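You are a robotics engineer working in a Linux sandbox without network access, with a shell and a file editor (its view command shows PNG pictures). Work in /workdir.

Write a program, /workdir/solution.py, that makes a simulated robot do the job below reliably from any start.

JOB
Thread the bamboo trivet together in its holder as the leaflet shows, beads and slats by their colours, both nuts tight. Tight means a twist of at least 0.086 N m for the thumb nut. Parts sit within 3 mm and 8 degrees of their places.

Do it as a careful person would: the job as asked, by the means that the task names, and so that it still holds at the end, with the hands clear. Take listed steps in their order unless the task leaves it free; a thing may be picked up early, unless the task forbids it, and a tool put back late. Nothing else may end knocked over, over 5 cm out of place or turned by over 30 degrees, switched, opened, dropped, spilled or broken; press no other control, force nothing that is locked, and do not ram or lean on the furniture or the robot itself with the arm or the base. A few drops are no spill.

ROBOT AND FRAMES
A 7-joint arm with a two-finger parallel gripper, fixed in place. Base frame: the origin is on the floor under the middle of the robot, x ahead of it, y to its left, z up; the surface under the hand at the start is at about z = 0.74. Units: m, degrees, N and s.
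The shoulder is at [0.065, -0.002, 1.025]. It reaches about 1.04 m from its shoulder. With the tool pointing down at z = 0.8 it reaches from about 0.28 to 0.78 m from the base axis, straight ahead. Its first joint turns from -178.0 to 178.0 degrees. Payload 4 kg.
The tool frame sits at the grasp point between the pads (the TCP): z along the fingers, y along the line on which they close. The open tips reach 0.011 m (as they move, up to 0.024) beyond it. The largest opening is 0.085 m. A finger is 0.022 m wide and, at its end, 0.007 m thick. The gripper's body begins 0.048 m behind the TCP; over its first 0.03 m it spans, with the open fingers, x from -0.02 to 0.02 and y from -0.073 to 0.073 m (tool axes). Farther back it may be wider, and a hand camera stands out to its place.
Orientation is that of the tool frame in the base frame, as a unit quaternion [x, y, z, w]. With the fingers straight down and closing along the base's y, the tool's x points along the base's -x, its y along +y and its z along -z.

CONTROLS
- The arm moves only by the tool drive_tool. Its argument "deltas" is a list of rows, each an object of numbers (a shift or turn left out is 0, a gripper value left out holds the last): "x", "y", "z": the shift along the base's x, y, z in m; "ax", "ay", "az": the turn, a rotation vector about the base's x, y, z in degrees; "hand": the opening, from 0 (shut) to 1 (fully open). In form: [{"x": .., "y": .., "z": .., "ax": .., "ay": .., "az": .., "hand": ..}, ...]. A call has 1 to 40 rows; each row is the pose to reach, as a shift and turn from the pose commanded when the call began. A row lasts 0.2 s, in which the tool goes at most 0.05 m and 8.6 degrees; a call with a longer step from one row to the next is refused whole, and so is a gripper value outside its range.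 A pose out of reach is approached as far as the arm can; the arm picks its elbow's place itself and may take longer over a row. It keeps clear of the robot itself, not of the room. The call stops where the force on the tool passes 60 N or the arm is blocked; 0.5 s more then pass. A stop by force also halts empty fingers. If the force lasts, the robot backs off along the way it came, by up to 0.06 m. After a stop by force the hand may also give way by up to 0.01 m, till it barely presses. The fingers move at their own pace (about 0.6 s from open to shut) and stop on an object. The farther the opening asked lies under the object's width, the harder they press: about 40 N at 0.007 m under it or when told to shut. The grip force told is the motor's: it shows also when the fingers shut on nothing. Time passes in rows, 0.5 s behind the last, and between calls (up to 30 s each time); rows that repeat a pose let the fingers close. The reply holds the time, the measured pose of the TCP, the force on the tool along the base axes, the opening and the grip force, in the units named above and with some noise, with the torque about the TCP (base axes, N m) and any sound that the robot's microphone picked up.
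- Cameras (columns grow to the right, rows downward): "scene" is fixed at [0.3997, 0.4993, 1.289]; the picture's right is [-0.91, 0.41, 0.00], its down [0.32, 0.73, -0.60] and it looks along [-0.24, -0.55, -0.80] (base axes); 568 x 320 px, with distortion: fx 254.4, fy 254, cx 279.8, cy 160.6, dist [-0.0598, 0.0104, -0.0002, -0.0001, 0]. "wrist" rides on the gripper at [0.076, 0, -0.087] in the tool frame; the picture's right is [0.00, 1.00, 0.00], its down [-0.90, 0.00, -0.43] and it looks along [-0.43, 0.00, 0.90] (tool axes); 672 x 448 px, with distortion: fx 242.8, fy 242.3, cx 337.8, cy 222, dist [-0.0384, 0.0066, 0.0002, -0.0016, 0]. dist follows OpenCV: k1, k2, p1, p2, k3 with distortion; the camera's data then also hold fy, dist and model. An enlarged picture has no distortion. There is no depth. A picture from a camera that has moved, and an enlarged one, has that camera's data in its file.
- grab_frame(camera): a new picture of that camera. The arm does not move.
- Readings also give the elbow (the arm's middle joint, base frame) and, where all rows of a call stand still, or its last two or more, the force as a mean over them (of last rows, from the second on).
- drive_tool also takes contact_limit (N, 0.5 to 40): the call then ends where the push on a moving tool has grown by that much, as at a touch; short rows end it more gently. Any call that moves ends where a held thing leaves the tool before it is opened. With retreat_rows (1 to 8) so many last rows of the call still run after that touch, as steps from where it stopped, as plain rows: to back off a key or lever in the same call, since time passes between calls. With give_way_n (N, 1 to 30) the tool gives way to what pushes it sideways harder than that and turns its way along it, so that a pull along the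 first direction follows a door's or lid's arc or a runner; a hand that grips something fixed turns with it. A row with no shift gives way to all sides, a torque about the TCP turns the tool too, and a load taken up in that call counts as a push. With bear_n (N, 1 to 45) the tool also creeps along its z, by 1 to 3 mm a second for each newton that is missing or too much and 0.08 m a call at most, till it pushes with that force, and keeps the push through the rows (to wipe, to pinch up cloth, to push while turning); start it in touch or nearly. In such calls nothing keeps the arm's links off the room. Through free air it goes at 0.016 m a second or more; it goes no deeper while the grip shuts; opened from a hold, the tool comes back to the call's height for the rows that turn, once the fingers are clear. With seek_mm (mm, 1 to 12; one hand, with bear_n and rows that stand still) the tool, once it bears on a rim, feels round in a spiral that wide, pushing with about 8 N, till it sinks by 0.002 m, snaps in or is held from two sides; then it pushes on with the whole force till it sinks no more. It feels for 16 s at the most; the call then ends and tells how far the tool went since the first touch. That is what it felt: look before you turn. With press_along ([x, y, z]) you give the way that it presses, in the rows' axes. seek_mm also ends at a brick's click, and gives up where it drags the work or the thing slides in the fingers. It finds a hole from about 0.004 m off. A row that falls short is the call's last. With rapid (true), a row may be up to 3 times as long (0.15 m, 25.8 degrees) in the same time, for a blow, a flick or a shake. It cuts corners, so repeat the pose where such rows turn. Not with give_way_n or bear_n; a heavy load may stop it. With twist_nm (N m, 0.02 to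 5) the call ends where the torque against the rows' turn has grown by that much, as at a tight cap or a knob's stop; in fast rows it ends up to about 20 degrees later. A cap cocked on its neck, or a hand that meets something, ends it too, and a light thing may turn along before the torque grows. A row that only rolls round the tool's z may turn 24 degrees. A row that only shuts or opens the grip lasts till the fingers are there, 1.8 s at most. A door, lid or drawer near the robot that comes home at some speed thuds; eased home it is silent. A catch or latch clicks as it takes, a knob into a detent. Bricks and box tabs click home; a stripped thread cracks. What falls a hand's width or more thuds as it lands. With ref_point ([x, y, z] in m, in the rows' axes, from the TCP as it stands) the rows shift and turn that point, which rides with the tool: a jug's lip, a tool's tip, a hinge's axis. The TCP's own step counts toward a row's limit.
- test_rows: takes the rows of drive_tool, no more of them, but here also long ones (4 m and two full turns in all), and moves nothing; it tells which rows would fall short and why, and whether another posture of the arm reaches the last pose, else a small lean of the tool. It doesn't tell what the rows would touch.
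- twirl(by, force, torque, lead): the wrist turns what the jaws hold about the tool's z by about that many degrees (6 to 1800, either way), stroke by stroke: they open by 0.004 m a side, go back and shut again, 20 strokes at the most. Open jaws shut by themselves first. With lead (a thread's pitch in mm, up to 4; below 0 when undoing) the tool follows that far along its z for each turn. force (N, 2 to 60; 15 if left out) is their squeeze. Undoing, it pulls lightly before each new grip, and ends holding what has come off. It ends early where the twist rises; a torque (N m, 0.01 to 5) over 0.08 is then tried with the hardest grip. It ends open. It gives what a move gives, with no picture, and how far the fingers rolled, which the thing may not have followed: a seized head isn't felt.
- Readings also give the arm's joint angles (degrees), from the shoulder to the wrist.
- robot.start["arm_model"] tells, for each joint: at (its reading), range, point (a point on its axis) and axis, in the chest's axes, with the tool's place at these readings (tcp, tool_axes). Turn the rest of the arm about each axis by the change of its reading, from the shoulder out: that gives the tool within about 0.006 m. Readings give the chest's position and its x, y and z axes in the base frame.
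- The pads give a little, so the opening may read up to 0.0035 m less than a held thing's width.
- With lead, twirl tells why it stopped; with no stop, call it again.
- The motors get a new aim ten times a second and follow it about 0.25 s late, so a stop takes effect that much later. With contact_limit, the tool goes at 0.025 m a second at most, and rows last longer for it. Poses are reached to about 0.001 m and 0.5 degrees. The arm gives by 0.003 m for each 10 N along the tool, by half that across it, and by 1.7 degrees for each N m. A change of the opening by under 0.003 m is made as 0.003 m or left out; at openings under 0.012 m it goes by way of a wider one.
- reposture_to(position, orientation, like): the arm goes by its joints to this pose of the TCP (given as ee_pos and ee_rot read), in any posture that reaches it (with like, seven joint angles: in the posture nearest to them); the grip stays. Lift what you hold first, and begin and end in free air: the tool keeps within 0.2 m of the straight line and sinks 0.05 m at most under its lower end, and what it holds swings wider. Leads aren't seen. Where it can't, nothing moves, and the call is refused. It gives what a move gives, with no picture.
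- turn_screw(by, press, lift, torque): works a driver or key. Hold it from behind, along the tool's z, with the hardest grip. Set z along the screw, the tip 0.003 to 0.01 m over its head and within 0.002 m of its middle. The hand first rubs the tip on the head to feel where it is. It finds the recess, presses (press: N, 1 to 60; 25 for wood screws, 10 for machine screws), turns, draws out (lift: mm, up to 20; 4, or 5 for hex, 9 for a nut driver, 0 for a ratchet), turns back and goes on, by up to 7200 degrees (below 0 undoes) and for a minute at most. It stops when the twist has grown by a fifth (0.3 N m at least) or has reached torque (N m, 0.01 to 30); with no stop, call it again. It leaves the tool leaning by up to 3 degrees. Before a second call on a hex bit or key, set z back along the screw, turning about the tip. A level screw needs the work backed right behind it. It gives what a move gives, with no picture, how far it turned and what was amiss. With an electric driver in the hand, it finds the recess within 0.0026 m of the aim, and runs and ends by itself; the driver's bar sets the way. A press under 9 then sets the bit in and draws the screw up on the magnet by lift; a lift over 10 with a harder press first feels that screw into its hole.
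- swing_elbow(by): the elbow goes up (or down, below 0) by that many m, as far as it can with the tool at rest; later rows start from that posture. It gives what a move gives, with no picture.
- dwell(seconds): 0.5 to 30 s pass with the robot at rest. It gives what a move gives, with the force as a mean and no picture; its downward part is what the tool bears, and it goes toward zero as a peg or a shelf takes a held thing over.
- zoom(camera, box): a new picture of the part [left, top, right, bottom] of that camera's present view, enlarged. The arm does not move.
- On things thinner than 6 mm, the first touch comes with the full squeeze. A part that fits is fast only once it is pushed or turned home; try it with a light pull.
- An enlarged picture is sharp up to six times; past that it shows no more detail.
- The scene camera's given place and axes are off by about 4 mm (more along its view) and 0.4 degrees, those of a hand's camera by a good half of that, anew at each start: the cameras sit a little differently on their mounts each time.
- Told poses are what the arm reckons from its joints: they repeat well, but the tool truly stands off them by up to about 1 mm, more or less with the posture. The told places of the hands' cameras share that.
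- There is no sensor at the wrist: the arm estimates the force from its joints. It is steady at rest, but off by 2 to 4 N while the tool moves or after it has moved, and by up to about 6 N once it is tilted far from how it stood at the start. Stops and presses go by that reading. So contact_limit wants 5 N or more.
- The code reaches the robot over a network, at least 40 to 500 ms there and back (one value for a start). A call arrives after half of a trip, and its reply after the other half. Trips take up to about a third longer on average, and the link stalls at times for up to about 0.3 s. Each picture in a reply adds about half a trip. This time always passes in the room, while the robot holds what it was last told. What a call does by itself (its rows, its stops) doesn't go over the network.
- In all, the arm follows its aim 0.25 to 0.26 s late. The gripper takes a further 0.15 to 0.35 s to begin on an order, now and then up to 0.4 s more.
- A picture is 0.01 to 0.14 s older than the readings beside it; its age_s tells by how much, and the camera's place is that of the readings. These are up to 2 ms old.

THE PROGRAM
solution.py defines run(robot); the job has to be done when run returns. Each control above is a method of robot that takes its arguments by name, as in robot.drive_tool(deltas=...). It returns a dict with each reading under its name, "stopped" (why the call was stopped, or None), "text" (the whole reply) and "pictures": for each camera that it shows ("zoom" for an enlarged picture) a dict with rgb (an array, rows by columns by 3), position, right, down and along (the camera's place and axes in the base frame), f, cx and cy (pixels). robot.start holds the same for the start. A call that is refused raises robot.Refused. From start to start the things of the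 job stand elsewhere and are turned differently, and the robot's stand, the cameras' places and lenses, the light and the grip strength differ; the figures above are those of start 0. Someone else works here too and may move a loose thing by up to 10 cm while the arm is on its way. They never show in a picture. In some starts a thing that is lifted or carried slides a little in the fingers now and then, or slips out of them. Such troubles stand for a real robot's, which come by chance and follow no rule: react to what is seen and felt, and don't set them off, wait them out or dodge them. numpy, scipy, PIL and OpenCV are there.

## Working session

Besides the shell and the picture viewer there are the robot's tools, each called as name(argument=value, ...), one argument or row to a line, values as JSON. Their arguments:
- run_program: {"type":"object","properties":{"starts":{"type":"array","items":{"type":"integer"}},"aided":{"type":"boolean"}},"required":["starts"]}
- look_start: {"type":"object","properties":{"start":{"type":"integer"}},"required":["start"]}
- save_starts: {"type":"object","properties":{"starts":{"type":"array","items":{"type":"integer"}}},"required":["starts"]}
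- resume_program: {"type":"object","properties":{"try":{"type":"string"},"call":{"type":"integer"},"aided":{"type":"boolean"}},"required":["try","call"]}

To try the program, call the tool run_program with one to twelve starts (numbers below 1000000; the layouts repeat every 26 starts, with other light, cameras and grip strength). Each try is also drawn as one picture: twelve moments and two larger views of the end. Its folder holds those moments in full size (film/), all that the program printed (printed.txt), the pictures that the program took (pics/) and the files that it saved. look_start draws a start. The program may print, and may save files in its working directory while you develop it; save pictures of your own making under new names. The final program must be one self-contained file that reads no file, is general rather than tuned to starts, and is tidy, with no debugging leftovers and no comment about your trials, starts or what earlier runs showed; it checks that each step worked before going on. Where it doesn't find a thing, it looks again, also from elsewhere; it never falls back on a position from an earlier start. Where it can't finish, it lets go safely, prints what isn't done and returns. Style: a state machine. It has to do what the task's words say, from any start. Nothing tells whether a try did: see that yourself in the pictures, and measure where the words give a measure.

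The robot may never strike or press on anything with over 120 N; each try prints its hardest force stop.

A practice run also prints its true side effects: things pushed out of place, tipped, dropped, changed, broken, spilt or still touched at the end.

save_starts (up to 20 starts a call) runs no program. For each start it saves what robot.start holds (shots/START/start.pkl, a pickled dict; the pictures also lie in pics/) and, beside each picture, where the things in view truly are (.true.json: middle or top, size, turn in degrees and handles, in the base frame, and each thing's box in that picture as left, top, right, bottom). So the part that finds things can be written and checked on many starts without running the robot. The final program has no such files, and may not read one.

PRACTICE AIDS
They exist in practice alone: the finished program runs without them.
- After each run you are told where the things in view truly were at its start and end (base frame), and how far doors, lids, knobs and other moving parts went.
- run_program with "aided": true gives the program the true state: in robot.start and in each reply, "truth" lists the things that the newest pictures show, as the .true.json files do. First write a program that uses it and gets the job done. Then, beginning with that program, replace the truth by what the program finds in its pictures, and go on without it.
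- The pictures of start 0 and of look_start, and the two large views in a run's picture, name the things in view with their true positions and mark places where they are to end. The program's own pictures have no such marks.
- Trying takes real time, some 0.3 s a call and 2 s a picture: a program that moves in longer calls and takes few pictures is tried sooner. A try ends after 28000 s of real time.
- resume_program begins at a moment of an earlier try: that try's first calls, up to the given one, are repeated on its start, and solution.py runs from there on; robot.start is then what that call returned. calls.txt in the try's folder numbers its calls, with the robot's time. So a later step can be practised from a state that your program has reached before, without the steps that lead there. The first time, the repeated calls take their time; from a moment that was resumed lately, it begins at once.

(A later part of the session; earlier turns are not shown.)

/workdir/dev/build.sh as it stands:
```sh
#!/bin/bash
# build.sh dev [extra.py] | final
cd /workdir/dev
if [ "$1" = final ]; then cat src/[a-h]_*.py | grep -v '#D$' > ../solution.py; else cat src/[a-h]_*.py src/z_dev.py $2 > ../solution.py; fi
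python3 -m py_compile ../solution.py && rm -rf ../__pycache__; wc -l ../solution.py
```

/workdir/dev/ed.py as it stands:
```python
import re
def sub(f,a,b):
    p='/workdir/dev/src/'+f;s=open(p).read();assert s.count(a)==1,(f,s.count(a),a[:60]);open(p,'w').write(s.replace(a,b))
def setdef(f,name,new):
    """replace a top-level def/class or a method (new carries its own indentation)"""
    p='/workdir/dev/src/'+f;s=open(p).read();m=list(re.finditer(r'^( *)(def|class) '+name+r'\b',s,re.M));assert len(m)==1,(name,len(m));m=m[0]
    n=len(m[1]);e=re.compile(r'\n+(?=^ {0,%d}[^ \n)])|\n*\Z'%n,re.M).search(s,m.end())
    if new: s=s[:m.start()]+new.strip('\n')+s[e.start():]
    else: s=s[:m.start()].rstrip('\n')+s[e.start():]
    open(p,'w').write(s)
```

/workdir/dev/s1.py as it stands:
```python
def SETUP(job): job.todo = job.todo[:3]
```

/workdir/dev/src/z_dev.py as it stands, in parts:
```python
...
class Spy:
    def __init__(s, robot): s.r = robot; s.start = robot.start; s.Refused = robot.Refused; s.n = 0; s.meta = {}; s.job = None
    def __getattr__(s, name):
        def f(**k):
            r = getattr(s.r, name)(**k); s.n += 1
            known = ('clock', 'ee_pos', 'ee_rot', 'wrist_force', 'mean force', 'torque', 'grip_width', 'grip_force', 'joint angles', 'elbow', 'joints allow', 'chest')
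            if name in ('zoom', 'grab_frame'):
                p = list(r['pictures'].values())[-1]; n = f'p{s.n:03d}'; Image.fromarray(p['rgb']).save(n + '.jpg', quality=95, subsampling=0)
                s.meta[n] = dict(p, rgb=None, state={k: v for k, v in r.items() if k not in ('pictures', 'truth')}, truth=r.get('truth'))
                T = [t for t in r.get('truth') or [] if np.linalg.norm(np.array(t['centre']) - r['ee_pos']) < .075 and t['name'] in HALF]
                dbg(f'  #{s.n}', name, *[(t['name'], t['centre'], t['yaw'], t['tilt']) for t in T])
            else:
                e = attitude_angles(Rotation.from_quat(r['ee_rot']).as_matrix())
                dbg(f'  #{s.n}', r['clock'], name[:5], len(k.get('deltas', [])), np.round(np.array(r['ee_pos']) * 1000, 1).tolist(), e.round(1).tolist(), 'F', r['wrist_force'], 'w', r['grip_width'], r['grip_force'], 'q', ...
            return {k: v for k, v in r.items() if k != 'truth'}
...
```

```bash
cd /workdir/dev; cat src/g_job.py
```

```text
# -------------------------------------------------------------------------- the state machine

STATIONS = ((0.48, 0.14, 5), (0.66, 0.14, 25), (0.66, -0.40, 25), (0.48, -0.40, 5))   # camera's x, y; tilt
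STATION_SHIFTS = ((0.0, 0.0), (-0.05, 0.06), (0.05, -0.06), (-0.08, -0.12), (0.02, 0.14))
SURVEY_HEIGHT = TABLE + 0.45
TILES = [(u, v, u + 207, v + 138) for u in (141, 327) for v in (0, 120)]
PADS_BOX = (192, 200, 480, 392)

LOWEST_RELEASE = {**dict.fromkeys(BEADS, ROD_TIP - 0.1105), **dict.fromkeys(SLATS, ROD_TIP - 0.071)}
PITCH = 0.0008
THREAD_TURNS = 2160
TWIST, LEAST_TWIST = 0.13, 0.10    # both over the 0.086 N m that count as tight
SETBACKS_PER_PART = 12


class State(Enum):
    CALIBRATE = auto()
    SURVEY = auto()
    CHOOSE = auto()
    EXAMINE = auto()
    APPROACH = auto()
    TAKE = auto()
    PARK = auto()
    ALIGN = auto()
    THREAD = auto()
    SET_NUT = auto()
    TIGHTEN = auto()
    CHECK = auto()
    RECOVER = auto()
    RETIRE = auto()
    END = auto()


class Assembly:
    """Each state has a method of its name, which returns the next state."""

    def __init__(self, robot):
        self.robot = robot
        self.arm, self.bench = Arm(robot), Bench()
        self.planner = Planner(self.arm, self.bench)
        self.todo = [(kind, side) for kind in LEAFLET_STEPS for side in ((0,) if kind in SLATS else (-1, 1))]
        self.surveys = self.setbacks = self.approaches = 0
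        self.part = None           # the loose part that is being fetched
        self.hold = None           # how it is to be taken
        self.grip = None           # its pose in the tool frame, once it is held
        self.line = None           # its pose in line with the rods, at the height of their tips

    def run(self):
        state = State.CALIBRATE
        while state is not State.END:
            dbg('STATE', state.name, self.todo[:1])  #D
            try:
                state = getattr(self, state.name.lower())()
            except (Mishap, self.robot.Refused) as trouble:
                print(f"{state.name.lower()}: {trouble}")
                dbg('MISHAP', trouble)  #D
                self.setbacks += 1
                if state is State.RETIRE:
                    state = State.END
                else:
                    state = State.RECOVER if self.setbacks < SETBACKS_PER_PART else State.RETIRE
        missing = ", ".join(kind for kind, _ in self.todo)
        print(f"Not done: {missing}." if missing else "The trivet is threaded and both nuts are tight.")

    @property
    def kind(self):
        return self.todo[0][0]

    @property
    def seat(self):
        """Where the middle of the present part is to end."""
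        on_frame = self.bench.frame.place(self.todo[0][1] * ROD_OFFSET * X)
        return at_height(on_frame, self.bench.stack_top + HALF[self.kind][2])

    def tool_at(self, p, yaw):
        """The tool pose that has the held part upright at this place."""
        return level(p, yaw) @ self.grip.inverse()

    def on_line(self, underside, turned=0.0):
        """The tool pose that has the held part in line with the rods, its underside at this height."""
        middle = at_height(self.line.p, underside + HALF[self.kind][2])
        return self.tool_at(middle, heading(self.line.r[:, 0]) + turned)

    def underside(self):
        return (self.arm.pose @ self.grip).p[2] - HALF[self.kind][2]

    def expect_held(self):
        if not self.arm.holding:
            raise Mishap(f"the {self.kind} is not in the fingers")

    # ---- looking round

    def station(self, x, y, tilt, yaw=0.0):
        dx, dy = STATION_SHIFTS[self.surveys % len(STATION_SHIFTS)]
        rotation = attitude(yaw, tilt)
        return Pose(np.array([x + dx, y + dy, SURVEY_HEIGHT]) - rotation @ self.arm.mount.p, rotation)

    def calibrate(self):
        """Learns how the camera sits on its mount from where it sees the open finger pads."""
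        self.arm.reposture(self.station(*STATIONS[0]))
        results = []
        for station in STATIONS:
            self.arm.travel(self.station(*station), FULL_OPENING)
            view, tool = self.arm.zoom(PADS_BOX), self.arm.pose
            sight = unit(tool.p - view.camera.p)
            guesses = [tool.shifted(depth * sight) for depth in np.linspace(-0.012, 0.012, 25)]
            score, seen = search(pads_outline, guesses, [view], 0.009, np.eye(3), [sight], (2.0, 1.2), 3, view.camera.r[:, 2])
            results.append((score, view.camera.inverse() @ tool @ seen.inverse() @ view.camera))
            dbg('pads', score, results[-1][1].p * 1000)  #D
            if score > 0.85:
                break
        self.arm.mount_error = max(results, key=score_of)[1]
        return State.SURVEY

    def survey(self):
        """Maps the leaflet, the board, the holder and all loose parts, each time from other places."""
        bench, views = self.bench, []
        self.arm.travel(self.station(0.60, 0.14, 52, 15), FULL_OPENING)
        bench.leaflet = find_leaflet(self.arm.wide_look()) or bench.leaflet
        for station in STATIONS:
            self.arm.travel(self.station(*station))
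            views += [self.arm.zoom(tile) for tile in TILES]
        self.surveys += 1
        if not bench.leaflet:
            raise Mishap("the leaflet was not found")
        bench.frame = bench.frame or find_frame(TopView(views, bench.leaflet_boxes()), views)
        if not bench.frame:
            raise Mishap("the holder was not found")
        top = TopView(views, bench.leaflet_boxes() + bench.holder_boxes())
        bench.board = find_board(top, views) or bench.board
        if not bench.board:
            raise Mishap("the bead board was not found")
        bench.parts = find_slats(top, views, bench)
        bench.parts += find_small_parts(views, bench, bench.large_boxes())
        dbg('frame', bench.frame.p, heading(bench.frame.r[:, 0]), *bench.parts)  #D
        return State.CHOOSE

    def look_closely(self):
        """Renews what is known of the small parts round the present one; returns the picture."""
        place = self.part.pose.p
        view = self.arm.look(place, 0.038)
        seen = find_small_parts([view], self.bench, self.bench.large_boxes())
        self.bench.parts = seen + [
            part for part in self.bench.parts if part is not self.part
            and all(gap(part.pose.p, new.pose.p) > 0.011 for new in seen)]
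        self.part = next((part for part in seen if part.kind == self.kind and gap(part.pose.p, place) < 0.011), None)
        dbg('close', *seen)  #D
        return view

    def look_again(self):
        """Measures the present part once more; returns whether it still lies as it did."""
        part = self.part
        view = self.arm.look(part.pose.p, HALF[part.kind][0] + 0.025)
        guesses = [Pose(part.pose.p, turn(yaw * Z) @ part.pose.r) for yaw in np.linspace(-6, 6, 13)]
        part.score, part.pose = search(OUTLINE[part.kind], guesses, [view], 0.009, turns=[Z])
        dbg('again', part)  #D
        return part.score > 0.45

    # ---- fetching a part

    def choose(self):
        self.approaches += 1
        if self.approaches > 3 * SETBACKS_PER_PART:
            return State.RETIRE
        choice = self.planner.pick([part for part in self.bench.parts if part.kind == self.kind])
        if not choice:
            raise Mishap(f"no {self.kind} was found within reach")
        self.part, self.hold = choice
        dbg('chosen', self.part, attitude_angles(self.hold.tool.r), self.hold.opening)  #D
        return State.EXAMINE if self.kind not in SLATS and self.part.turns_needed == 1 else State.APPROACH

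    def replan(self):
        """Plans the hold anew for the part as it was last seen; returns whether there is one."""
        choice = self.planner.pick([self.part])
        if choice:
            self.hold = choice[1]
        return bool(choice)

    def examine(self):
        """Looks slantwise at the end of a lying bead or nut, to be sure which way it points."""
        middle, axis = self.part.pose.p, self.part.pose.r[:, 2]
        eyes = [middle + 0.13 * turn(side * Z) @ axis + 0.2 * Z for side in (0, 180, 35, -35, 145, -145)]
        self.arm.go(self.planner.vantage(middle, eyes), 0.04)
        view = self.look_closely()
        if not self.part:
            return State.CHOOSE
        if self.kind == NUT:
            if abs(self.part.pose.r[:, 2] @ unit(view.camera.p - middle)) < 0.3:
                return State.CHOOSE
            self.part.pose = with_closed_end(self.part.pose, view)
        return State.APPROACH if self.replan() else State.CHOOSE

    def approach(self):
        """Hovers over the part and measures it from there, till the hand is in place to go down."""
        for _ in range(3):
            self.arm.go(self.hold.hover, self.hold.opening)
            before, planned = self.part.pose, self.hold
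            if self.kind in SLATS or self.part.turns_needed == 1:
                if not self.look_again():
                    raise Mishap(f"the {self.kind} is no longer where it was")
            else:
                sure = self.part.score > 0.5
                view = self.look_closely()
                if not self.part or self.part.turns_needed == 1:
                    return State.SURVEY if sure and not self.part else State.CHOOSE
                if self.kind == NUT:
                    self.part.pose = with_closed_end(self.part.pose, view)
            self.hold = Hold(self.part.pose @ before.inverse() @ planned.tool, planned.opening)
            if not self.planner.fits(self.hold, self.bench.obstacles(apart_from=self.part), 0.0005) and not self.replan():
                return State.CHOOSE
            if gap(self.hold.tool.p, planned.tool.p) < 0.008 and np.trace(self.hold.tool.r.T @ planned.tool.r) > 2.98:
                return State.TAKE
        return State.CHOOSE

    def take(self):
        arm, hold, part = self.arm, self.hold, self.part
        arm.move(hold.tool.shifted(0.022 * Z))
        if arm.move(hold.tool, step=0.005, limit=8):
            if arm.pose.p[2] > hold.tool.p[2] + 0.003:
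                raise Mishap(f"the fingers met something beside the {self.kind}")
            arm.move(arm.aim.shifted(0.0015 * Z))
        arm.shut()
        self.bench.parts = [other for other in self.bench.parts if other is not part]
        self.expect_held()
        yaw, tilt, _ = attitude_angles(hold.tool.r)
        rotation = attitude(yaw, tilt).T @ (part.pose.r if part.turns_needed else turn(yaw * Z))
        self.grip = Pose(arm.pose.local(part.pose.p) * (1, 0, 1), rotation)
        arm.move(hold.hover, step=0.015)
        self.expect_held()
        return State.ALIGN if not part.turns_needed and self.held_well() else State.PARK

    def held_well(self):
        """Whether the part sits in the fingers as it must for threading."""
        ideal = grasp(Part(self.kind, level((0, 0, 0))), 0, WORKING_TILT[self.kind]).inverse()
        slack, slant = (0.008, 3) if self.kind in SLATS else (0.004, 5) if self.kind == NUT else (0.005, 8)
        return np.linalg.norm(self.grip.p - ideal.p) < slack and angle_between(self.grip.r[:, 2], ideal.r[:, 2]) < slant

    def measure_grip(self):
        """Finds the held part in the fingers; returns whether it was made out."""
        self.expect_held()
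        expected = self.arm.pose @ self.grip
        outline = held_bead_outline if self.kind in BEADS else OUTLINE[self.kind]
        view, tool = self.arm.look(expected.p, 1.6 * HALF[self.kind][0]), self.arm.pose
        hinge, sight = tool.r[:, 1], unit(expected.p - view.camera.p)
        guesses = [Pose(expected.p + depth * sight, turn(slant * hinge) @ expected.r)
                   for slant in range(-24, 25, 3) for depth in (-0.004, 0.0, 0.004)]
        score, pose = search(outline, guesses, [view], 0.008, np.eye(3), [hinge], keep=4, normal=sight)
        dbg('held', score, tool.local(pose.p) * 1000, angle_between(pose.r[:, 2], expected.r[:, 2]))  #D
        if self.kind in SLATS and pose.r[2, 2] > 0.9:
            views = [self.arm.look(pose.place((side * 0.062, 0, 0.010)), 0.02) for side in (1, -1)]
            score, pose = fit(outline, pose, views, np.eye(3), [hinge, Z], (6.0, 3.0, 1.5))
            dbg('held', score, tool.local(pose.p) * 1000, angle_between(pose.r[:, 2], expected.r[:, 2]))  #D
        if score > 0.4:
            self.grip = tool.inverse() @ pose
        return score > 0.4

    def park(self):
        """Sets the held part down on a free spot, turned so that it can be taken better."""
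        self.arm.rise()
        self.measure_grip()
        parking = self.planner.parking(self.kind, self.grip)
        if not parking:
            raise Mishap(f"no room to set the {self.kind} down")
        part, hold = parking
        dbg('parking', part, attitude_angles(hold.tool.r))  #D
        self.arm.go(hold.hover)
        self.expect_held()
        self.arm.move(hold.tool, step=0.004, limit=6)
        self.arm.open_to(hold.opening)
        self.arm.move(hold.hover, step=0.015)
        self.bench.parts.append(part)
        return State.CHOOSE

    # ---- putting it on

    def sight_rod(self, side, yaw, offsets):
        """Measures a rod's tip with the held part beside it, so that the camera's errors cancel."""
        tip = at_height(self.bench.frame.place(side * ROD_OFFSET * X), ROD_TIP)
        views = []
        for offset in offsets:
            self.arm.move(self.tool_at(level(tip, yaw).place((*offset, HALF[self.kind][2] + 0.012)), yaw))
            views.append(self.arm.look(tip, 0.01))
        score, pose = search(rod_outline, [level(tip)], views, 0.007, np.eye(3)[:1 + len(views)])
        dbg('rod', score, (pose.p - tip) * 1000)  #D
        if score < 0.4:
            raise Mishap("the rod's tip was not made out")
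        return pose.p

    def align(self):
        """Brings the part to the rods and measures both with the hand in the same attitude."""
        along = heading(self.bench.frame.r[:, 0])
        if self.kind in SLATS:
            yaw = along - 180
        elif self.kind == NUT:
            yaw = along - 70
        else:
            yaw = self.planner.threading_yaw(self.tool_at, self.seat, along - 90 + np.array([0, -15, 15, -30, 30]))
        self.arm.travel(self.tool_at(self.seat, yaw))
        if not (self.measure_grip() and self.held_well()):
            return State.PARK
        if self.kind in SLATS:
            left, right = (self.sight_rod(side, yaw, [(-ROD_OFFSET, -0.018)]) for side in (1, -1))
            self.line = level((left + right) / 2, heading(right - left))
        else:
            offsets = [(-0.014, 0.024), (-0.014, -0.024)] if self.kind == NUT else [(-0.019, 0.0)]
            self.line = level(self.sight_rod(self.todo[0][1], yaw, offsets), yaw)
        return State.SET_NUT if self.kind == NUT else State.THREAD

    def rod_in_hole(self):
        """How far the rod's tip stands off the middle of the hole that is nearest the camera."""
        hole = (self.arm.pose @ self.grip).place(ROD_OFFSET * X * (self.kind in SLATS))
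        view = self.arm.look(hole, 0.01)
        outline = held_bead_outline if self.kind in BEADS else slat_outline
        part = search(outline, [self.arm.pose @ self.grip], [view], 0.002)[1]
        hole = at_height(part.place(ROD_OFFSET * X * (self.kind in SLATS)), ROD_TIP)
        score, tip = search(rod_outline, [level(hole)], [view], 0.0015)
        dbg('in hole', score, (tip.p - hole) * 1000)  #D
        return tip.p - hole

    def thread(self):
        """Feeds the part over the tips and past the step below the thread, and lets it down."""
        arm = self.arm
        arm.move(self.on_line(ROD_TIP + 0.012), self.on_line(ROD_TIP + 0.003), step=0.01)
        for attempt in range(8):
            if not arm.move(self.on_line(ROD_SHOULDER - 0.006), step=0.003, limit=7):
                break
            self.expect_held()
            dbg('caught', self.underside())  #D
            if self.underside() > ROD_SHOULDER + 0.006:
                raise Mishap(f"the {self.kind} met the rod's tip")
            self.line = self.line.shifted(0.8 * self.rod_in_hole())
            if self.kind in SLATS and attempt:
                pivot = level(ROD_OFFSET * X)
                self.line = self.line @ pivot @ level((0, 0, 0), 0.3 * attempt * (-1) ** attempt) @ pivot.inverse()
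            arm.move(self.on_line(ROD_SHOULDER + 0.003))
        else:
            raise Mishap(f"the {self.kind} catches on the rod")
        self.expect_held()
        release = self.on_line(self.bench.stack_top + 0.001)
        release.p[2] = max(release.p[2], LOWEST_RELEASE[self.kind])
        arm.move(release, step=0.006, limit=12)
        arm.open_to(0.026)
        arm.rise()
        return State.CHECK

    def set_nut(self):
        """Sets the nut on the rod's tip and gives it half a turn about its own axis."""
        arm, tip = self.arm, self.line.p[2]
        arm.move(self.on_line(tip + 0.012), self.on_line(tip + 0.003), step=0.01)
        touched = arm.move(self.on_line(tip - 0.007), step=0.002, limit=6)
        self.expect_held()
        start = self.underside()
        dbg('sunk', touched, (tip - start) * 1000)  #D
        if not touched or tip - start < 0.0013:
            raise Mishap("the nut did not sink onto the rod")
        arm.move(*(self.on_line(start - PITCH * angle / 360, -angle) for angle in range(20, 181, 20)))
        arm.open_to(0.023)
        return State.TIGHTEN

    def twirl(self, rolled, **arguments):
        """Centres the open fingers on the nut and turns it; returns how far, and whether the twist rose."""
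        height = self.seat[2] + 0.021 + PITCH * max(THREAD_TURNS - rolled, 0) / 360
        self.arm.move(Pose(at_height(self.line.p, height), attitude(attitude_angles(self.arm.aim.r)[0])))
        reply = self.arm.call("twirl", **arguments)
        self.arm.aim = self.arm.pose
        return abs(reply["fingers rolled"]), "torque asked" in (reply["stopped"] or "")

    def tighten(self):
        """Runs the nut down till a fresh grip meets the full twist at once."""
        rolled, tight = 180, False
        for _ in range(8):
            twist = TWIST if rolled < THREAD_TURNS + 700 else LEAST_TWIST
            angle, resisted = self.twirl(rolled, by=1800, torque=twist, lead=1000 * PITCH)
            rolled += angle
            tight = resisted and angle < 45
            if tight or rolled > 2 * THREAD_TURNS:
                break
        if tight and rolled < 0.7 * THREAD_TURNS:
            self.twirl(rolled, by=-min(rolled + 360, 1800), lead=-1000 * PITCH)
            raise Mishap("the nut jammed before it was down")
        self.arm.rise()
        self.arm.reposture(self.arm.above(Pose(self.arm.aim.p + 0.05 * Z, attitude(self.arm.bearing(self.seat)))))
        self.nut_tight = tight
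        return State.CHECK

    def check(self):
        """Looks from the side whether the part sits in its place."""
        kind, seat = self.kind, self.seat
        for sides in ((150, 120, 30), (-30, 30, 0)):
            eyes = [seat + 0.16 * turn(side * Z) @ X + rise * Z for rise in (0.2, 0.26, 0.32) for side in sides]
            self.arm.go(self.planner.vantage(seat, eyes), 0.04)
            view = self.arm.look(seat, HALF[kind][0] + 0.015)
            score, pose = search(OUTLINE[kind], [Pose(seat, self.bench.frame.r)], [view], 0.005)
            dbg('seat', score, closure(OUTLINE[kind], pose, view), (pose.p - seat) * 1000)  #D
            if score > 0.35:
                if self.todo.pop(0)[1] >= 0:
                    self.bench.stack_top += 2 * HALF[kind][2]
                self.setbacks = self.approaches = 0
                return State.CHOOSE if self.todo else State.RETIRE
        self.setbacks += 1
        print(f"check: the {kind} is not in its place")
        return State.SURVEY

    # ---- trouble, and the end

    def recover(self):
        """Draws the hand straight up and takes up the work where it now stands."""
        arm = self.arm
        arm.call("dwell", seconds=1)
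        if not arm.holding and arm.reply["grip_width"] < 0.02:
            arm.open_to(0.024)
        arm.move(arm.aim.shifted(HOVER * Z), step=0.01)
        arm.rise()
        if arm.holding:
            return State.PARK if self.part.turns_needed else State.ALIGN
        return State.CHECK if self.line and gap(arm.pose.p, self.seat) < 0.05 else State.SURVEY

    def retire(self):
        """Puts down whatever is held and takes the hand clear."""
        if self.arm.holding:
            self.park()
        self.arm.travel(self.station(*STATIONS[0]))
        return State.END


def run(robot):
    Assembly(robot).run()
```

```bash
cd /workdir/dev; cat data.py; cat m.py; ls ../runs | tail -30
```

```text
import glob,pickle,cv2,numpy as np,os
G={'__name__':'sol'}
import types,sys
def lib(files='[a-h]_*'):
    m=types.ModuleType('sol');sys.modules['sol']=m
    src=''.join(open(f).read() for f in sorted(glob.glob(f'/workdir/dev/src/{files}.py')))
    open('/tmp/sol_lib.py','w').write(src)
    exec(compile(src,'/tmp/sol_lib.py','exec'),m.__dict__);return m
S=lib()
globals().update({k:v for k,v in S.__dict__.items() if not k.startswith('__')})
RUNS=sorted(glob.glob('/workdir/runs/01[23]_*'),key=lambda d:int(d.split('start')[-1]))
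class Run:
    def __init__(s,d):
        s.d=d;s.n=int(d.split('start')[-1]);s.meta=pickle.load(open(d+'/data.pkl','rb'));s.mount=Pose(np.zeros(3),np.eye(3))
        s.known=pickle.load(open(d+'/known.pkl','rb')) if os.path.exists(d+'/known.pkl') else []
        if os.path.exists('/workdir/dev/mounts.pkl'):
            m=pickle.load(open('/workdir/dev/mounts.pkl','rb')).get(s.n)
            if m: s.mount=Pose(*m)
    def view(s,n,raw=False):
        p=s.meta[n];rgb=cv2.imread(f'{s.d}/{n}.png')[...,::-1].copy()
        cam=Pose(np.array(p['position']),Rotation.from_matrix(np.column_stack([p['right'],p['down'],p['along']])).as_matrix())
        if 'dist' in p:
            K=np.array([[p['f'],0,p['cx']],[0,p['fy'],p['cy']],[0,0,1]]);K2=K.copy();K2[1,1]=p['f']
            rgb=cv2.undistort(rgb,K,np.array(p['dist']),None,K2)
        return View(rgb,cam if raw else cam@s.mount,p['f'],(p['cx'],p['cy']))
    def tool(s,n):
        st=s.meta[n]['state'];return Pose(np.array(st['ee_pos']),Rotation.from_quat(st['ee_rot']).as_matrix())
    def things(s,name): return [t for t in s.known if name in t['name']]
def draw(v,items,crop=None,scale=1,g=0.8):
    im=cv2.resize((255*(v.rgb[...,::-1]/255.)**g).astype(np.uint8),None,fx=scale,fy=scale,interpolation=cv2.INTER_CUBIC)
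    for it in items:
        o,pose=it[:2];col=it[2] if len(it)>2 else (0,255,0)
        for a,b in (v.project(pose.place(o(pose.local(v.camera.p))))+.5)*scale-.5:
            a,b=a+(b-a)*.3,a+(b-a)*.7
            if abs(a).max()<1e4: cv2.line(im,tuple((a*16).astype(int)),tuple((b*16).astype(int)),col,1,cv2.LINE_AA,4)
    if crop:
        c=v.project(items[0][1].p)*scale;im=cv2.getRectSubPix(im,crop,tuple(map(float,np.round(c))))
    return im
def sheet(T,cols,name='/workdir/dev/a.png'):
    T=list(T)
    while len(T)%cols:T.append(T[0]*0)
    cv2.imwrite(name,np.vstack([np.hstack(T[i:i+cols]) for i in range(0,len(T),cols)]))
def label(im,t): cv2.putText(im,str(t),(3,13),0,.42,(0,255,255),1);return im
np.set_printoptions(precision=2,suppress=True,linewidth=170)
import sys,glob,numpy as np,cv2,os
# montage: m.py run cols width names...
run=sys.argv[1]
d=sorted(glob.glob('/workdir/runs/*'))[-1] if run=='last' else glob.glob(f'/workdir/runs/{run}*')[0]
cols=int(sys.argv[2]);w=int(sys.argv[3]);h=w*2//3
T=[]
for n in sys.argv[4:]:
  for f in sorted(glob.glob(f'{d}/{n}.png')+glob.glob(f'{d}/{n}.jpg')):
    a=cv2.imread(f);s=min(w/a.shape[1],h/a.shape[0]);a=cv2.resize(a,None,fx=s,fy=s,interpolation=cv2.INTER_AREA)[:h,:w]
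    g=float(os.environ.get('G',1));a=(255*(a/255.)**g).astype(np.uint8)
    b=np.zeros((h,w,3),np.uint8);b[:a.shape[0],:a.shape[1]]=a;cv2.putText(b,os.path.basename(f)[:-4],(3,14),0,0.5,(0,255,255),1);T.append(b)
while len(T)%cols:T.append(T[0]*0)
cv2.imwrite('/workdir/dev/a.png',np.vstack([np.hstack(T[i:i+cols]) for i in range(0,len(T),cols)]))
004_start1
005_start1
006_start1
007_start9
008_start9
009_start9
010_start9
011_start9
012_start0
012_start12
012_start2
012_start6
013_start11
013_start13
013_start14
013_start16
013_start17
013_start18
013_start20
013_start23
013_start24
013_start3
013_start7
013_start8
014_start9
015_start9
016_start0
016_start17
016_start6
016_start9
```

```bash
cd /workdir/dev; python3 - <<'E'
from ed import *
sub('z_dev.py',"s.meta = {}; s.job = None","s.meta = {}; s.job = None; s.last = dict(robot.start)")
sub('z_dev.py',"r = getattr(s.r, name)(**k); s.n += 1","r = getattr(s.r, name)(**k); s.n += 1; s.last.update(r)")
sub('z_dev.py',"state={k: v for k, v in r.items()","state={k: v for k, v in s.last.items()")
sub('z_dev.py',"- r['ee_pos']) < .075","- s.last['ee_pos']) < .075")
E
./build.sh dev s1.py
```

```text
1414 ../solution.py
```

```bash
cd /workdir/dev; grep -n "s.last" src/z_dev.py | cut -c1-160; tail -1 ../solution.py; ls ../runs | tail -3
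```

```text
12:    def __init__(s, robot): s.r = robot; s.start = robot.start; s.Refused = robot.Refused; s.n = 0; s.meta = {}; s.job = None; s.last = dict(robot.start)
15:            r = getattr(s.r, name)(**k); s.n += 1; s.last.update(r)
19:                s.meta[n] = dict(p, rgb=None, state={k: v for k, v in s.last.items() if k not in ('pictures', 'truth')}, truth=r.get('truth'))
20:                T = [t for t in r.get('truth') or [] if np.linalg.norm(np.array(t['centre']) - s.last['ee_pos']) < .075 and t['name'] in HALF]
def SETUP(job): job.todo = job.todo[:3]
016_start17
016_start6
016_start9
```

run_program(
  starts=[9],
  aided=true,
)

```text
start 9: the program ran to its end; ended at 230 s after 115 calls; force stops 0; side effects: none; picture: runs/017_start9/film.png
truly, at the start (base frame, m): cream bead middle [0.715, 0.125, 0.747], turned -68.0 degrees; cream bead middle [0.613, 0.011, 0.747], turned 37.0 degrees; dark slat middle [0.549, -0.409, 0.75], turned -82.0 degrees; black bead middle [0.59, 0.23, 0.755], turned 0.0 degrees; black bead middle [0.647, 0.09, 0.747], turned 55.0 degrees; pale slat middle [0.453, -0.397, 0.75], turned -89.0 degrees; cream bead middle [0.635, 0.23, 0.755], turned 0.0 degrees; cream bead middle [0.562, 0.11, 0.747], turned 155.0 degrees; dark slat middle [0.605, -0.387, 0.75], turned 85.0 degrees; black bead middle [0.48, 0.276, 0.747], turned 144.0 degrees; black bead middle [0.424, 0.008, 0.747], turned -152.0 degrees; pale slat middle [0.629, -0.184, 0.75], turned 116.0 degrees; thumb nut middle [0.5, 0.23, 0.754], turned 0.0 degrees; thumb nut middle [0.374, 0.117, 0.746], turned 18.0 degrees; bead board middle [0.59, 0.205, 0.747], turned -90.0 degrees; trivet frame middle [0.54, -0.175, 0.827],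 turned -90.0 degrees
truly, at the end (base frame, m): cream bead middle [0.715, 0.125, 0.747], turned -68.0 degrees; cream bead middle [0.54, -0.12, 0.773], turned 30.0 degrees; dark slat middle [0.549, -0.409, 0.75], turned -82.0 degrees; black bead middle [0.59, 0.23, 0.755], turned 0.0 degrees; black bead middle [0.647, 0.09, 0.747], turned 55.0 degrees; pale slat middle [0.453, -0.397, 0.75], turned -89.0 degrees; cream bead middle [0.54, -0.23, 0.773], turned -23.0 degrees; cream bead middle [0.562, 0.11, 0.747], turned 155.0 degrees; dark slat middle [0.539, -0.175, 0.79], turned 90.0 degrees; black bead middle [0.48, 0.276, 0.747], turned 144.0 degrees; black bead middle [0.424, 0.008, 0.747], turned -152.0 degrees; pale slat middle [0.629, -0.184, 0.75], turned 116.0 degrees; thumb nut middle [0.5, 0.23, 0.754], turned 0.0 degrees; thumb nut middle [0.374, 0.117, 0.746], turned 18.0 degrees; bead board middle [0.59, 0.205, 0.747], turned -90.0 degrees; trivet frame middle [0.54, -0.175, 0.827], turned -90.0 degrees
survey: the holder was not found
The trivet is threaded and both nuts are tight.
```

```bash
cd /workdir/runs/017_start9; cut -c1-230 log.txt
```

```text
STATE CALIBRATE [('cream bead', -1)]
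  #1 9.1 repos 0 [411.9, 140.5, 1095.5] [0.2, 4.9, -0.4] F [1.7, -0.1, -0.3] w 0.0852 0 q [23, 5, 0, 91, 2, 78, -23]
  #2 10.6 drive 3 [411.8, 140.5, 1095.5] [0.2, 4.9, -0.4] F [1.5, 0.0, -0.4] w 0.0852 0.1 q [23, 5, 0, 91, 2, 78, -23]
  #3 zoom
pads 0.9263 [ 1.9  -2.08  2.36]
STATE SURVEY [('cream bead', -1)]
  #4 14.4 drive 10 [621.0, 146.0, 1075.1] [14.8, 51.9, 0.1] F [-1.6, -2.9, 0.6] w 0.0852 0 q [10, 10, -4, 113, 3, 4, -2]
  #5 grab_frame
  #6 19 drive 10 [411.3, 140.2, 1095.4] [0.1, 5.0, -0.0] F [-0.3, -0.3, -0.7] w 0.0852 0.1 q [24, 5, 0, 91, 1, 78, -23]
  #7 zoom
  #8 zoom
  #9 zoom
  #10 zoom
  #11 23.9 drive 8 [628.7, 140.1, 1078.1] [0.1, 25.0, 0.3] F [-0.5, -0.5, 0.6] w 0.0852 0.1 q [21, 20, 6, 80, 5, 55, -18]
  #12 zoom
  #13 zoom
  #14 zoom
  #15 zoom
  #16 30.5 drive 16 [627.8, -399.7, 1078.3] [0.0, 25.0, 0.2] F [1.6, -1.4, -0.4] w 0.0852 0.1 q [-40, 41, 5, 45, -21, 75, 46]
  #17 zoom
  #18 zoom
  #19 zoom
  #20 zoom
  #21 35.4 drive 8 [411.4, -399.3, 1095.7] [-0.1, 5.0, 0.2] F [0.3, 0.4, 0.2] w 0.0852 0.1 q [-44, 28, 12, 60, -10, 89, 55]
  #22 zoom
  #23 zoom
  #24 zoom
  #25 zoom
MISHAP the holder was not found
STATE RECOVER [('cream bead', -1)]
  #26 42.6 dwell 0 [411.5, -399.2, 1095.7] [-0.1, 4.9, 0.2] F [0.2, 0.2, -0.3] w 0.0852 0.1 q [-44, 28, 12, 60, -10, 89, 55]
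  #27 44.7 drive 6 [411.3, -399.1, 1136.1] [-0.0, 5.0, 0.0] F [1.1, 0.5, -0.3] w 0.0852 0.1 q [-45, 29, 12, 51, -10, 96, 54]
STATE SURVEY [('cream bead', -1)]
  #28 50 drive 18 [570.8, 206.4, 1074.8] [14.9, 52.1, 0.1] F [-1.5, -3.3, 0.8] w 0.0852 0 q [38, 6, 12, 117, 60, 9, -68]
  #29 grab_frame
  #30 54.9 drive 10 [361.1, 201.6, 1096.1] [0.1, 4.9, -0.0] F [0.5, 0.8, 0.4] w 0.0852 0 q [24, 4, -12, 93, 3, 78, -37]
  #31 zoom
  #32 zoom
  #33 zoom
  #34 zoom
  #35 59.8 drive 8 [577.5, 199.8, 1077.7] [-0.0, 25.0, -0.1] F [-0.9, -1.0, -0.2] w 0.0852 0 q [22, 18, -7, 84, 16, 56, -35]
  #36 zoom
  #37 zoom
  #38 zoom
  #39 zoom
  #40 66.4 drive 16 [577.5, -340.1, 1078.1] [-0.0, 25.0, 0.0] F [0.0, -0.1, 0.3] w 0.0852 0.1 q [-40, 28, 1, 67, -18, 65, 46]
  #41 zoom
  #42 zoom
  #43 zoom
  #44 zoom
  #45 71.2 drive 8 [361.7, -339.0, 1096.3] [-0.2, 5.2, -0.2] F [1.5, -0.3, -0.1] w 0.0852 0 q [-46, 16, 6, 77, -5, 82, 53]
  #46 zoom
  #47 zoom
  #48 zoom
  #49 zoom
frame [ 0.54 -0.17  0.77] 89.9 <dark slat [548.1, -407.6, 750.0] t0 h98 s0.83> <dark slat [604.6, -386.0, 750.0] t0 h85 s0.89> <pale slat [629.4, -182.2, 750.0] t0 h116 s0.83> <pale slat [452.2, -395.4, 750.0] t0 h90 s0.90> <cream
STATE CHOOSE [('cream bead', -1)]
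chosen <cream bead [635.0, 231.9, 755.0] t0 h0 s0.90> [21.96 37.    0.  ] 0.031
STATE APPROACH [('cream bead', -1)]
  #50 92.9 drive 18 [627.9, 229.1, 993.6] [22.2, 36.9, 0.1] F [-1.2, -1.3, -0.9] w 0.0316 0 q [15, 23, -8, 100, 10, 20, -8]
  #51 95 drive 6 [627.2, 229.2, 815.6] [22.1, 36.9, 0.2] F [0.1, -0.9, -0.2] w 0.0316 0 q [23, 41, 2, 110, 11, -9, -11]
  #52 zoom ('black bead', [0.59, 0.23, 0.755], 0.0, 0) ('cream bead', [0.635, 0.23, 0.755], 0.0, 0)
close <cream bead [634.8, 230.7, 755.0] t0 h0 s0.86>
STATE TAKE [('cream bead', -1)]
  #53 98.5 drive 2 [627.5, 227.3, 798.0] [22.1, 36.9, 0.2] F [-0.9, -2.4, -0.9] w 0.0316 0.1 q [23, 43, 3, 111, 10, -11, -11]
  #54 100.6 drive 6 [627.5, 228.1, 776.2] [22.0, 37.0, -0.4] F [0.1, -1.1, 1.1] w 0.0316 0 q [25, 46, 5, 111, 12, -15, -13]
  #55 102.5 drive 3 [627.6, 228.2, 776.5] [22.0, 37.0, -0.3] F [0.1, -1.1, 1.3] w 0.0127 29.9 q [25, 46, 5, 111, 12, -15, -13]
  #56 104.2 drive 4 [627.7, 227.5, 816.1] [22.0, 37.0, -0.3] F [-0.2, -0.8, -1.1] w 0.0127 29.7 q [24, 41, 4, 110, 13, -9, -13]
STATE ALIGN [('cream bead', -1)]
  #57 108.9 drive 18 [532.7, -229.1, 994.0] [-0.3, 36.8, -0.0] F [-0.3, -0.9, 0.1] w 0.0127 29.9 q [-72, 21, -44, 109, -12, 23, 44]
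  #58 111 repos 0 [532.4, -228.8, 994.3] [-0.2, 37.0, 0.1] F [-1.5, -0.8, -0.1] w 0.0127 30.1 q [-57, 17, -23, 110, -33, 26, 63]
  #59 zoom ('cream bead', [0.54, -0.229, 0.973], -23.0, 0)
held 0.6258 [-6.69  0.06 21.25] 0.09856
  #60 113.6 drive 3 [512.8, -228.5, 948.9] [-0.2, 37.0, 0.1] F [-0.5, -1.1, 0.8] w 0.0127 30.3 q [-63, 21, -29, 117, -39, 18, 73]
  #61 zoom ('cream bead', [0.52, -0.229, 0.928], -23.0, 0)
rod 0.7323 [ 0.57 -1.11  0.  ]
STATE THREAD [('cream bead', -1)]
  #62 115.9 drive 4 [533.0, -229.5, 940.5] [-0.2, 37.0, 0.1] F [-1.4, -2.0, 0.8] w 0.0127 29.8 q [-59, 24, -28, 114, -38, 16, 71]
  #63 118.6 drive 9 [532.4, -229.6, 917.8] [-0.1, 37.0, 0.0] F [-1.0, -1.4, 0.4] w 0.0127 30 q [-62, 27, -31, 116, -39, 11, 74]
  #64 124.5 drive 21 [533.1, -229.5, 798.7] [-0.1, 37.0, 0.0] F [-0.1, 1.0, 1.2] w 0.0127 30.2 q [-69, 51, -45, 121, -37, -14, 84]
  #65 126.4 drive 3 [533.2, -229.6, 798.8] [-0.2, 37.0, 0.1] F [-0.2, 0.9, 1.3] w 0.026 0.1 q [-69, 51, -45, 121, -37, -14, 84]
  #66 128.7 drive 6 [533.1, -229.6, 994.0] [0.1, 37.1, -0.0] F [0.8, -1.0, 0.0] w 0.026 0.1 q [-55, 17, -20, 110, -35, 27, 65]
STATE CHECK [('cream bead', -1)]
  #67 131.6 drive 8 [366.5, -173.0, 994.1] [36.5, 20.3, -0.2] F [0.2, 0.2, -1.0] w 0.04 0.1 q [-65, 7, -20, 112, -20, 58, 92]
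  #68 133.5 drive 5 [367.8, -172.3, 863.8] [36.5, 20.3, -0.2] F [-0.4, 0.2, -0.5] w 0.04 0 q [-64, 23, -22, 125, -22, 31, 99]
  #69 zoom
seat 0.699 0.5806 [-0.32  0.1   0.  ]
STATE CHOOSE [('cream bead', 1)]
chosen <cream bead [612.5, 13.5, 747.0] t0 h0 s0.76> [ 1.4 37.   0. ] 0.031
STATE APPROACH [('cream bead', 1)]
  #70 137.9 drive 13 [604.8, 13.6, 994.2] [1.4, 37.1, -0.0] F [-1.2, -2.3, -0.2] w 0.0312 0.1 q [7, 14, 7, 112, -8, 15, 8]
  #71 140 drive 6 [604.2, 13.3, 807.7] [1.4, 37.1, -0.0] F [0.2, -1.3, -0.5] w 0.0312 0 q [-3, 38, -6, 123, -9, -19, 11]
  #72 zoom ('cream bead', [0.613, 0.011, 0.747], 37.0, 0)
close <cream bead [612.9, 11.6, 747.0] t0 h0 s0.88>
STATE TAKE [('cream bead', 1)]
  #73 143.4 drive 2 [605.2, 10.8, 789.3] [1.4, 36.9, -0.0] F [0.4, -2.4, -0.3] w 0.0312 0 q [-4, 41, -6, 123, -8, -22, 10]
  #74 145.4 drive 6 [605.0, 11.4, 768.0] [1.4, 36.9, -0.0] F [-0.4, -1.3, 0.4] w 0.0312 0 q [-4, 45, -6, 123, -7, -25, 10]
  #75 147.3 drive 3 [605.2, 11.4, 768.4] [1.4, 36.9, -0.0] F [-0.5, -1.2, 0.8] w 0.0137 29.2 q [-4, 45, -6, 123, -7, -25, 10]
  #76 149 drive 4 [605.6, 11.1, 808.4] [1.4, 36.9, -0.0] F [0.1, -1.3, -1.2] w 0.0137 30 q [-3, 38, -6, 123, -8, -19, 10]
STATE ALIGN [('cream bead', 1)]
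  #77 151.9 drive 10 [532.7, -117.9, 994.7] [-0.0, 37.0, -0.1] F [0.3, -0.8, -0.5] w 0.0137 30 q [-34, 9, -13, 119, -33, 19, 50]
  #78 zoom ('cream bead', [0.541, -0.118, 0.973], 35.0, 0)
held 0.6785 [-5.87 -0.07 21.91] 2.382
  #79 154.5 drive 3 [512.7, -119.0, 949.2] [-0.0, 34.6, -0.0] F [1.0, -2.0, 0.9] w 0.0137 29.7 q [-36, 13, -15, 124, -42, 13, 61]
  #80 zoom ('cream bead', [0.52, -0.119, 0.928], 35.0, 2)
rod 0.7212 [ 0.35 -0.59  0.  ]
STATE THREAD [('cream bead', 1)]
  #81 156.8 drive 4 [532.7, -120.0, 940.0] [-0.4, 34.4, -0.0] F [-0.5, -1.3, 0.7] w 0.0137 28.9 q [-33, 16, -13, 122, -40, 11, 58]
  #82 159.6 drive 9 [534.4, -119.2, 924.5] [-0.3, 34.9, -0.1] F [0.1, -1.8, -0.5] w 0.0137 30.1 q [-38, 19, -20, 124, -43, 6, 62] stopped in row 9: the force on the tool changed by as much as was asked; the commanded pose now lies
caught 0.8962
  #83 zoom ('cream bead', [0.542, -0.119, 0.903], 35.0, 2)
in hole 0.7325 [-0.68 -0.36  0.  ]
  #84 161.6 drive 2 [531.8, -119.6, 927.5] [-0.4, 34.9, -0.2] F [0.6, -1.3, -0.5] w 0.0137 30 q [-38, 18, -20, 124, -43, 7, 62]
  #85 163.5 drive 5 [532.1, -119.6, 918.3] [-0.3, 34.6, 0.2] F [-0.1, -0.5, 0.7] w 0.0137 30 q [-40, 20, -22, 124, -44, 6, 63]
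  #86 169.4 drive 21 [532.8, -119.0, 799.2] [0.0, 34.6, 0.1] F [0.0, -0.2, 0.9] w 0.0137 30.1 q [-52, 46, -42, 129, -33, -24, 63]
  #87 171.2 drive 3 [532.8, -119.0, 799.2] [0.0, 34.6, 0.1] F [0.3, 0.0, 0.9] w 0.0256 0.1 q [-52, 46, -42, 129, -33, -24, 63]
  #88 173.5 drive 6 [532.2, -119.7, 994.6] [0.0, 34.6, 0.1] F [-1.2, -2.7, -0.2] w 0.0256 0 q [-26, 9, -5, 117, -30, 23, 47]
STATE CHECK [('cream bead', 1)]
  #89 178.6 drive 12 [398.6, -30.6, 993.9] [-66.3, 37.0, -0.2] F [1.8, -0.4, -0.3] w 0.0396 0.1 q [29, 7, 1, 121, 42, 61, -118]
  #90 180.5 drive 5 [398.9, -31.2, 855.8] [-66.4, 36.9, -0.2] F [0.8, 0.2, 0.3] w 0.0396 0 q [34, 27, 9, 133, 59, 38, -146]
  #91 zoom
seat 0.6311 0.5133 [-0.16 -1.61  0.  ]
STATE CHOOSE [('dark slat', 0)]
chosen <dark slat [604.6, -386.0, 750.0] t0 h85 s0.89> [-95.28  -0.    -0.  ] 0.031
STATE APPROACH [('dark slat', 0)]
  #92 185.4 drive 16 [596.4, -380.1, 993.0] [-95.2, -0.2, -0.0] F [0.5, 0.3, 0.3] w 0.0308 0.1 q [-32, 55, 13, 28, -11, 97, -56]
  #93 187.5 drive 6 [604.5, -386.0, 807.4] [-95.2, -0.2, -0.0] F [1.0, 0.9, -0.2] w 0.0308 0 q [-31, 62, 12, 48, -12, 71, -54]
  #94 zoom ('dark slat', [0.605, -0.387, 0.75], 85.0, 0)
again <dark slat [604.4, -387.1, 750.0] t0 h85 s0.91>
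STATE TAKE [('dark slat', 0)]
  #95 189.5 drive 2 [604.0, -386.9, 789.0] [-95.2, -0.2, -0.0] F [0.6, 1.6, 0.3] w 0.0308 0 q [-31, 63, 12, 48, -12, 69, -54]
  #96 191.6 drive 6 [604.6, -387.2, 767.2] [-95.2, -0.2, -0.0] F [-0.5, 0.4, 1.1] w 0.0308 0.1 q [-31, 64, 12, 49, -12, 66, -53]
  #97 193.7 drive 3 [604.8, -387.3, 767.6] [-95.2, -0.0, 0.0] F [-0.7, 0.5, 1.2] w 0.014 29.8 q [-31, 64, 12, 49, -12, 66, -53]
  #98 195.3 drive 4 [604.4, -387.3, 807.3] [-95.2, -0.0, 0.0] F [-0.3, 0.2, -0.5] w 0.014 30 q [-31, 62, 12, 47, -12, 71, -54]
STATE ALIGN [('dark slat', 0)]
  #99 198.7 drive 12 [539.7, -173.8, 994.7] [-90.3, 0.3, 0.0] F [0.1, 0.7, 0.5] w 0.014 29.9 q [-13, 29, 11, 76, -5, 74, -65]
  #100 zoom ('dark slat', [0.54, -0.174, 0.977], 90.0, 0)
held 0.7957 [-0.04  0.69 18.41] 0.06
  #101 zoom ('dark slat', [0.54, -0.174, 0.977], 90.0, 0)
  #102 zoom ('dark slat', [0.54, -0.174, 0.977], 90.0, 0)
held 1 [-0.01  0.77 18.09] 0.005835
  #103 203 drive 5 [523.3, -63.5, 948.8] [-90.2, -0.1, 0.2] F [1.2, 0.9, -0.9] w 0.014 29.7 q [-1, 26, 10, 91, -5, 62, -77]
  #104 zoom ('dark slat', [0.523, -0.063, 0.931], 90.0, 0)
rod 0.7162 [-1.31 -1.07  0.  ]
  #105 205.4 drive 4 [522.4, -174.0, 949.6] [-90.0, 0.2, 0.2] F [0.3, -0.1, -0.8] w 0.014 30.7 q [-13, 29, 11, 85, -6, 65, -63]
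  #106 zoom ('dark slat', [0.523, -0.173, 0.932], 90.0, 0)
rod 0.7201 [-1.27 -1.24  0.  ]
STATE THREAD [('dark slat', 0)]
  #107 207.8 drive 4 [539.2, -174.2, 939.5] [-90.0, 0.1, 0.2] F [0.7, 1.0, -0.6] w 0.014 29.6 q [-12, 32, 11, 83, -6, 65, -64]
  #108 210.4 drive 9 [539.1, -174.9, 918.1] [-90.0, 0.1, 0.1] F [1.1, 1.7, 0.0] w 0.014 29.9 q [-13, 33, 11, 85, -7, 62, -63]
  #109 214.8 drive 15 [539.6, -174.7, 838.0] [-90.0, 0.2, 0.2] F [-0.1, 0.7, -0.1] w 0.014 30.1 q [-13, 39, 10, 90, -8, 50, -62]
  #110 216.7 drive 3 [539.5, -174.7, 837.8] [-90.0, -0.2, -0.1] F [0.2, 0.4, 0.6] w 0.026 0.1 q [-13, 39, 10, 90, -9, 50, -62]
  #111 218.6 drive 5 [539.2, -174.8, 994.6] [-89.8, 0.1, -0.1] F [1.2, 1.4, 0.0] w 0.026 0 q [-13, 29, 11, 76, -5, 74, -65]
STATE CHECK [('dark slat', 0)]
  #112 224.3 drive 22 [371.5, -122.0, 993.7] [44.7, 20.1, -0.4] F [-0.7, 0.1, 0.0] w 0.04 0 q [-42, 4, -2, 115, -23, 59, 96]
  #113 226 drive 4 [371.2, -122.4, 880.9] [44.6, 20.0, -0.1] F [0.2, 0.2, 0.0] w 0.04 0 q [-43, 17, -4, 127, -31, 37, 109]
  #114 zoom
seat 0.7165 0.6462 [-1.4  -0.31  0.  ]
STATE RETIRE []
  #115 230.3 drive 11 [461.8, 80.8, 1095.8] [-0.1, 4.9, 0.0] F [-1.4, 0.9, 0.0] w 0.04 0.1 q [5, 10, -7, 86, 2, 78, -13]
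```

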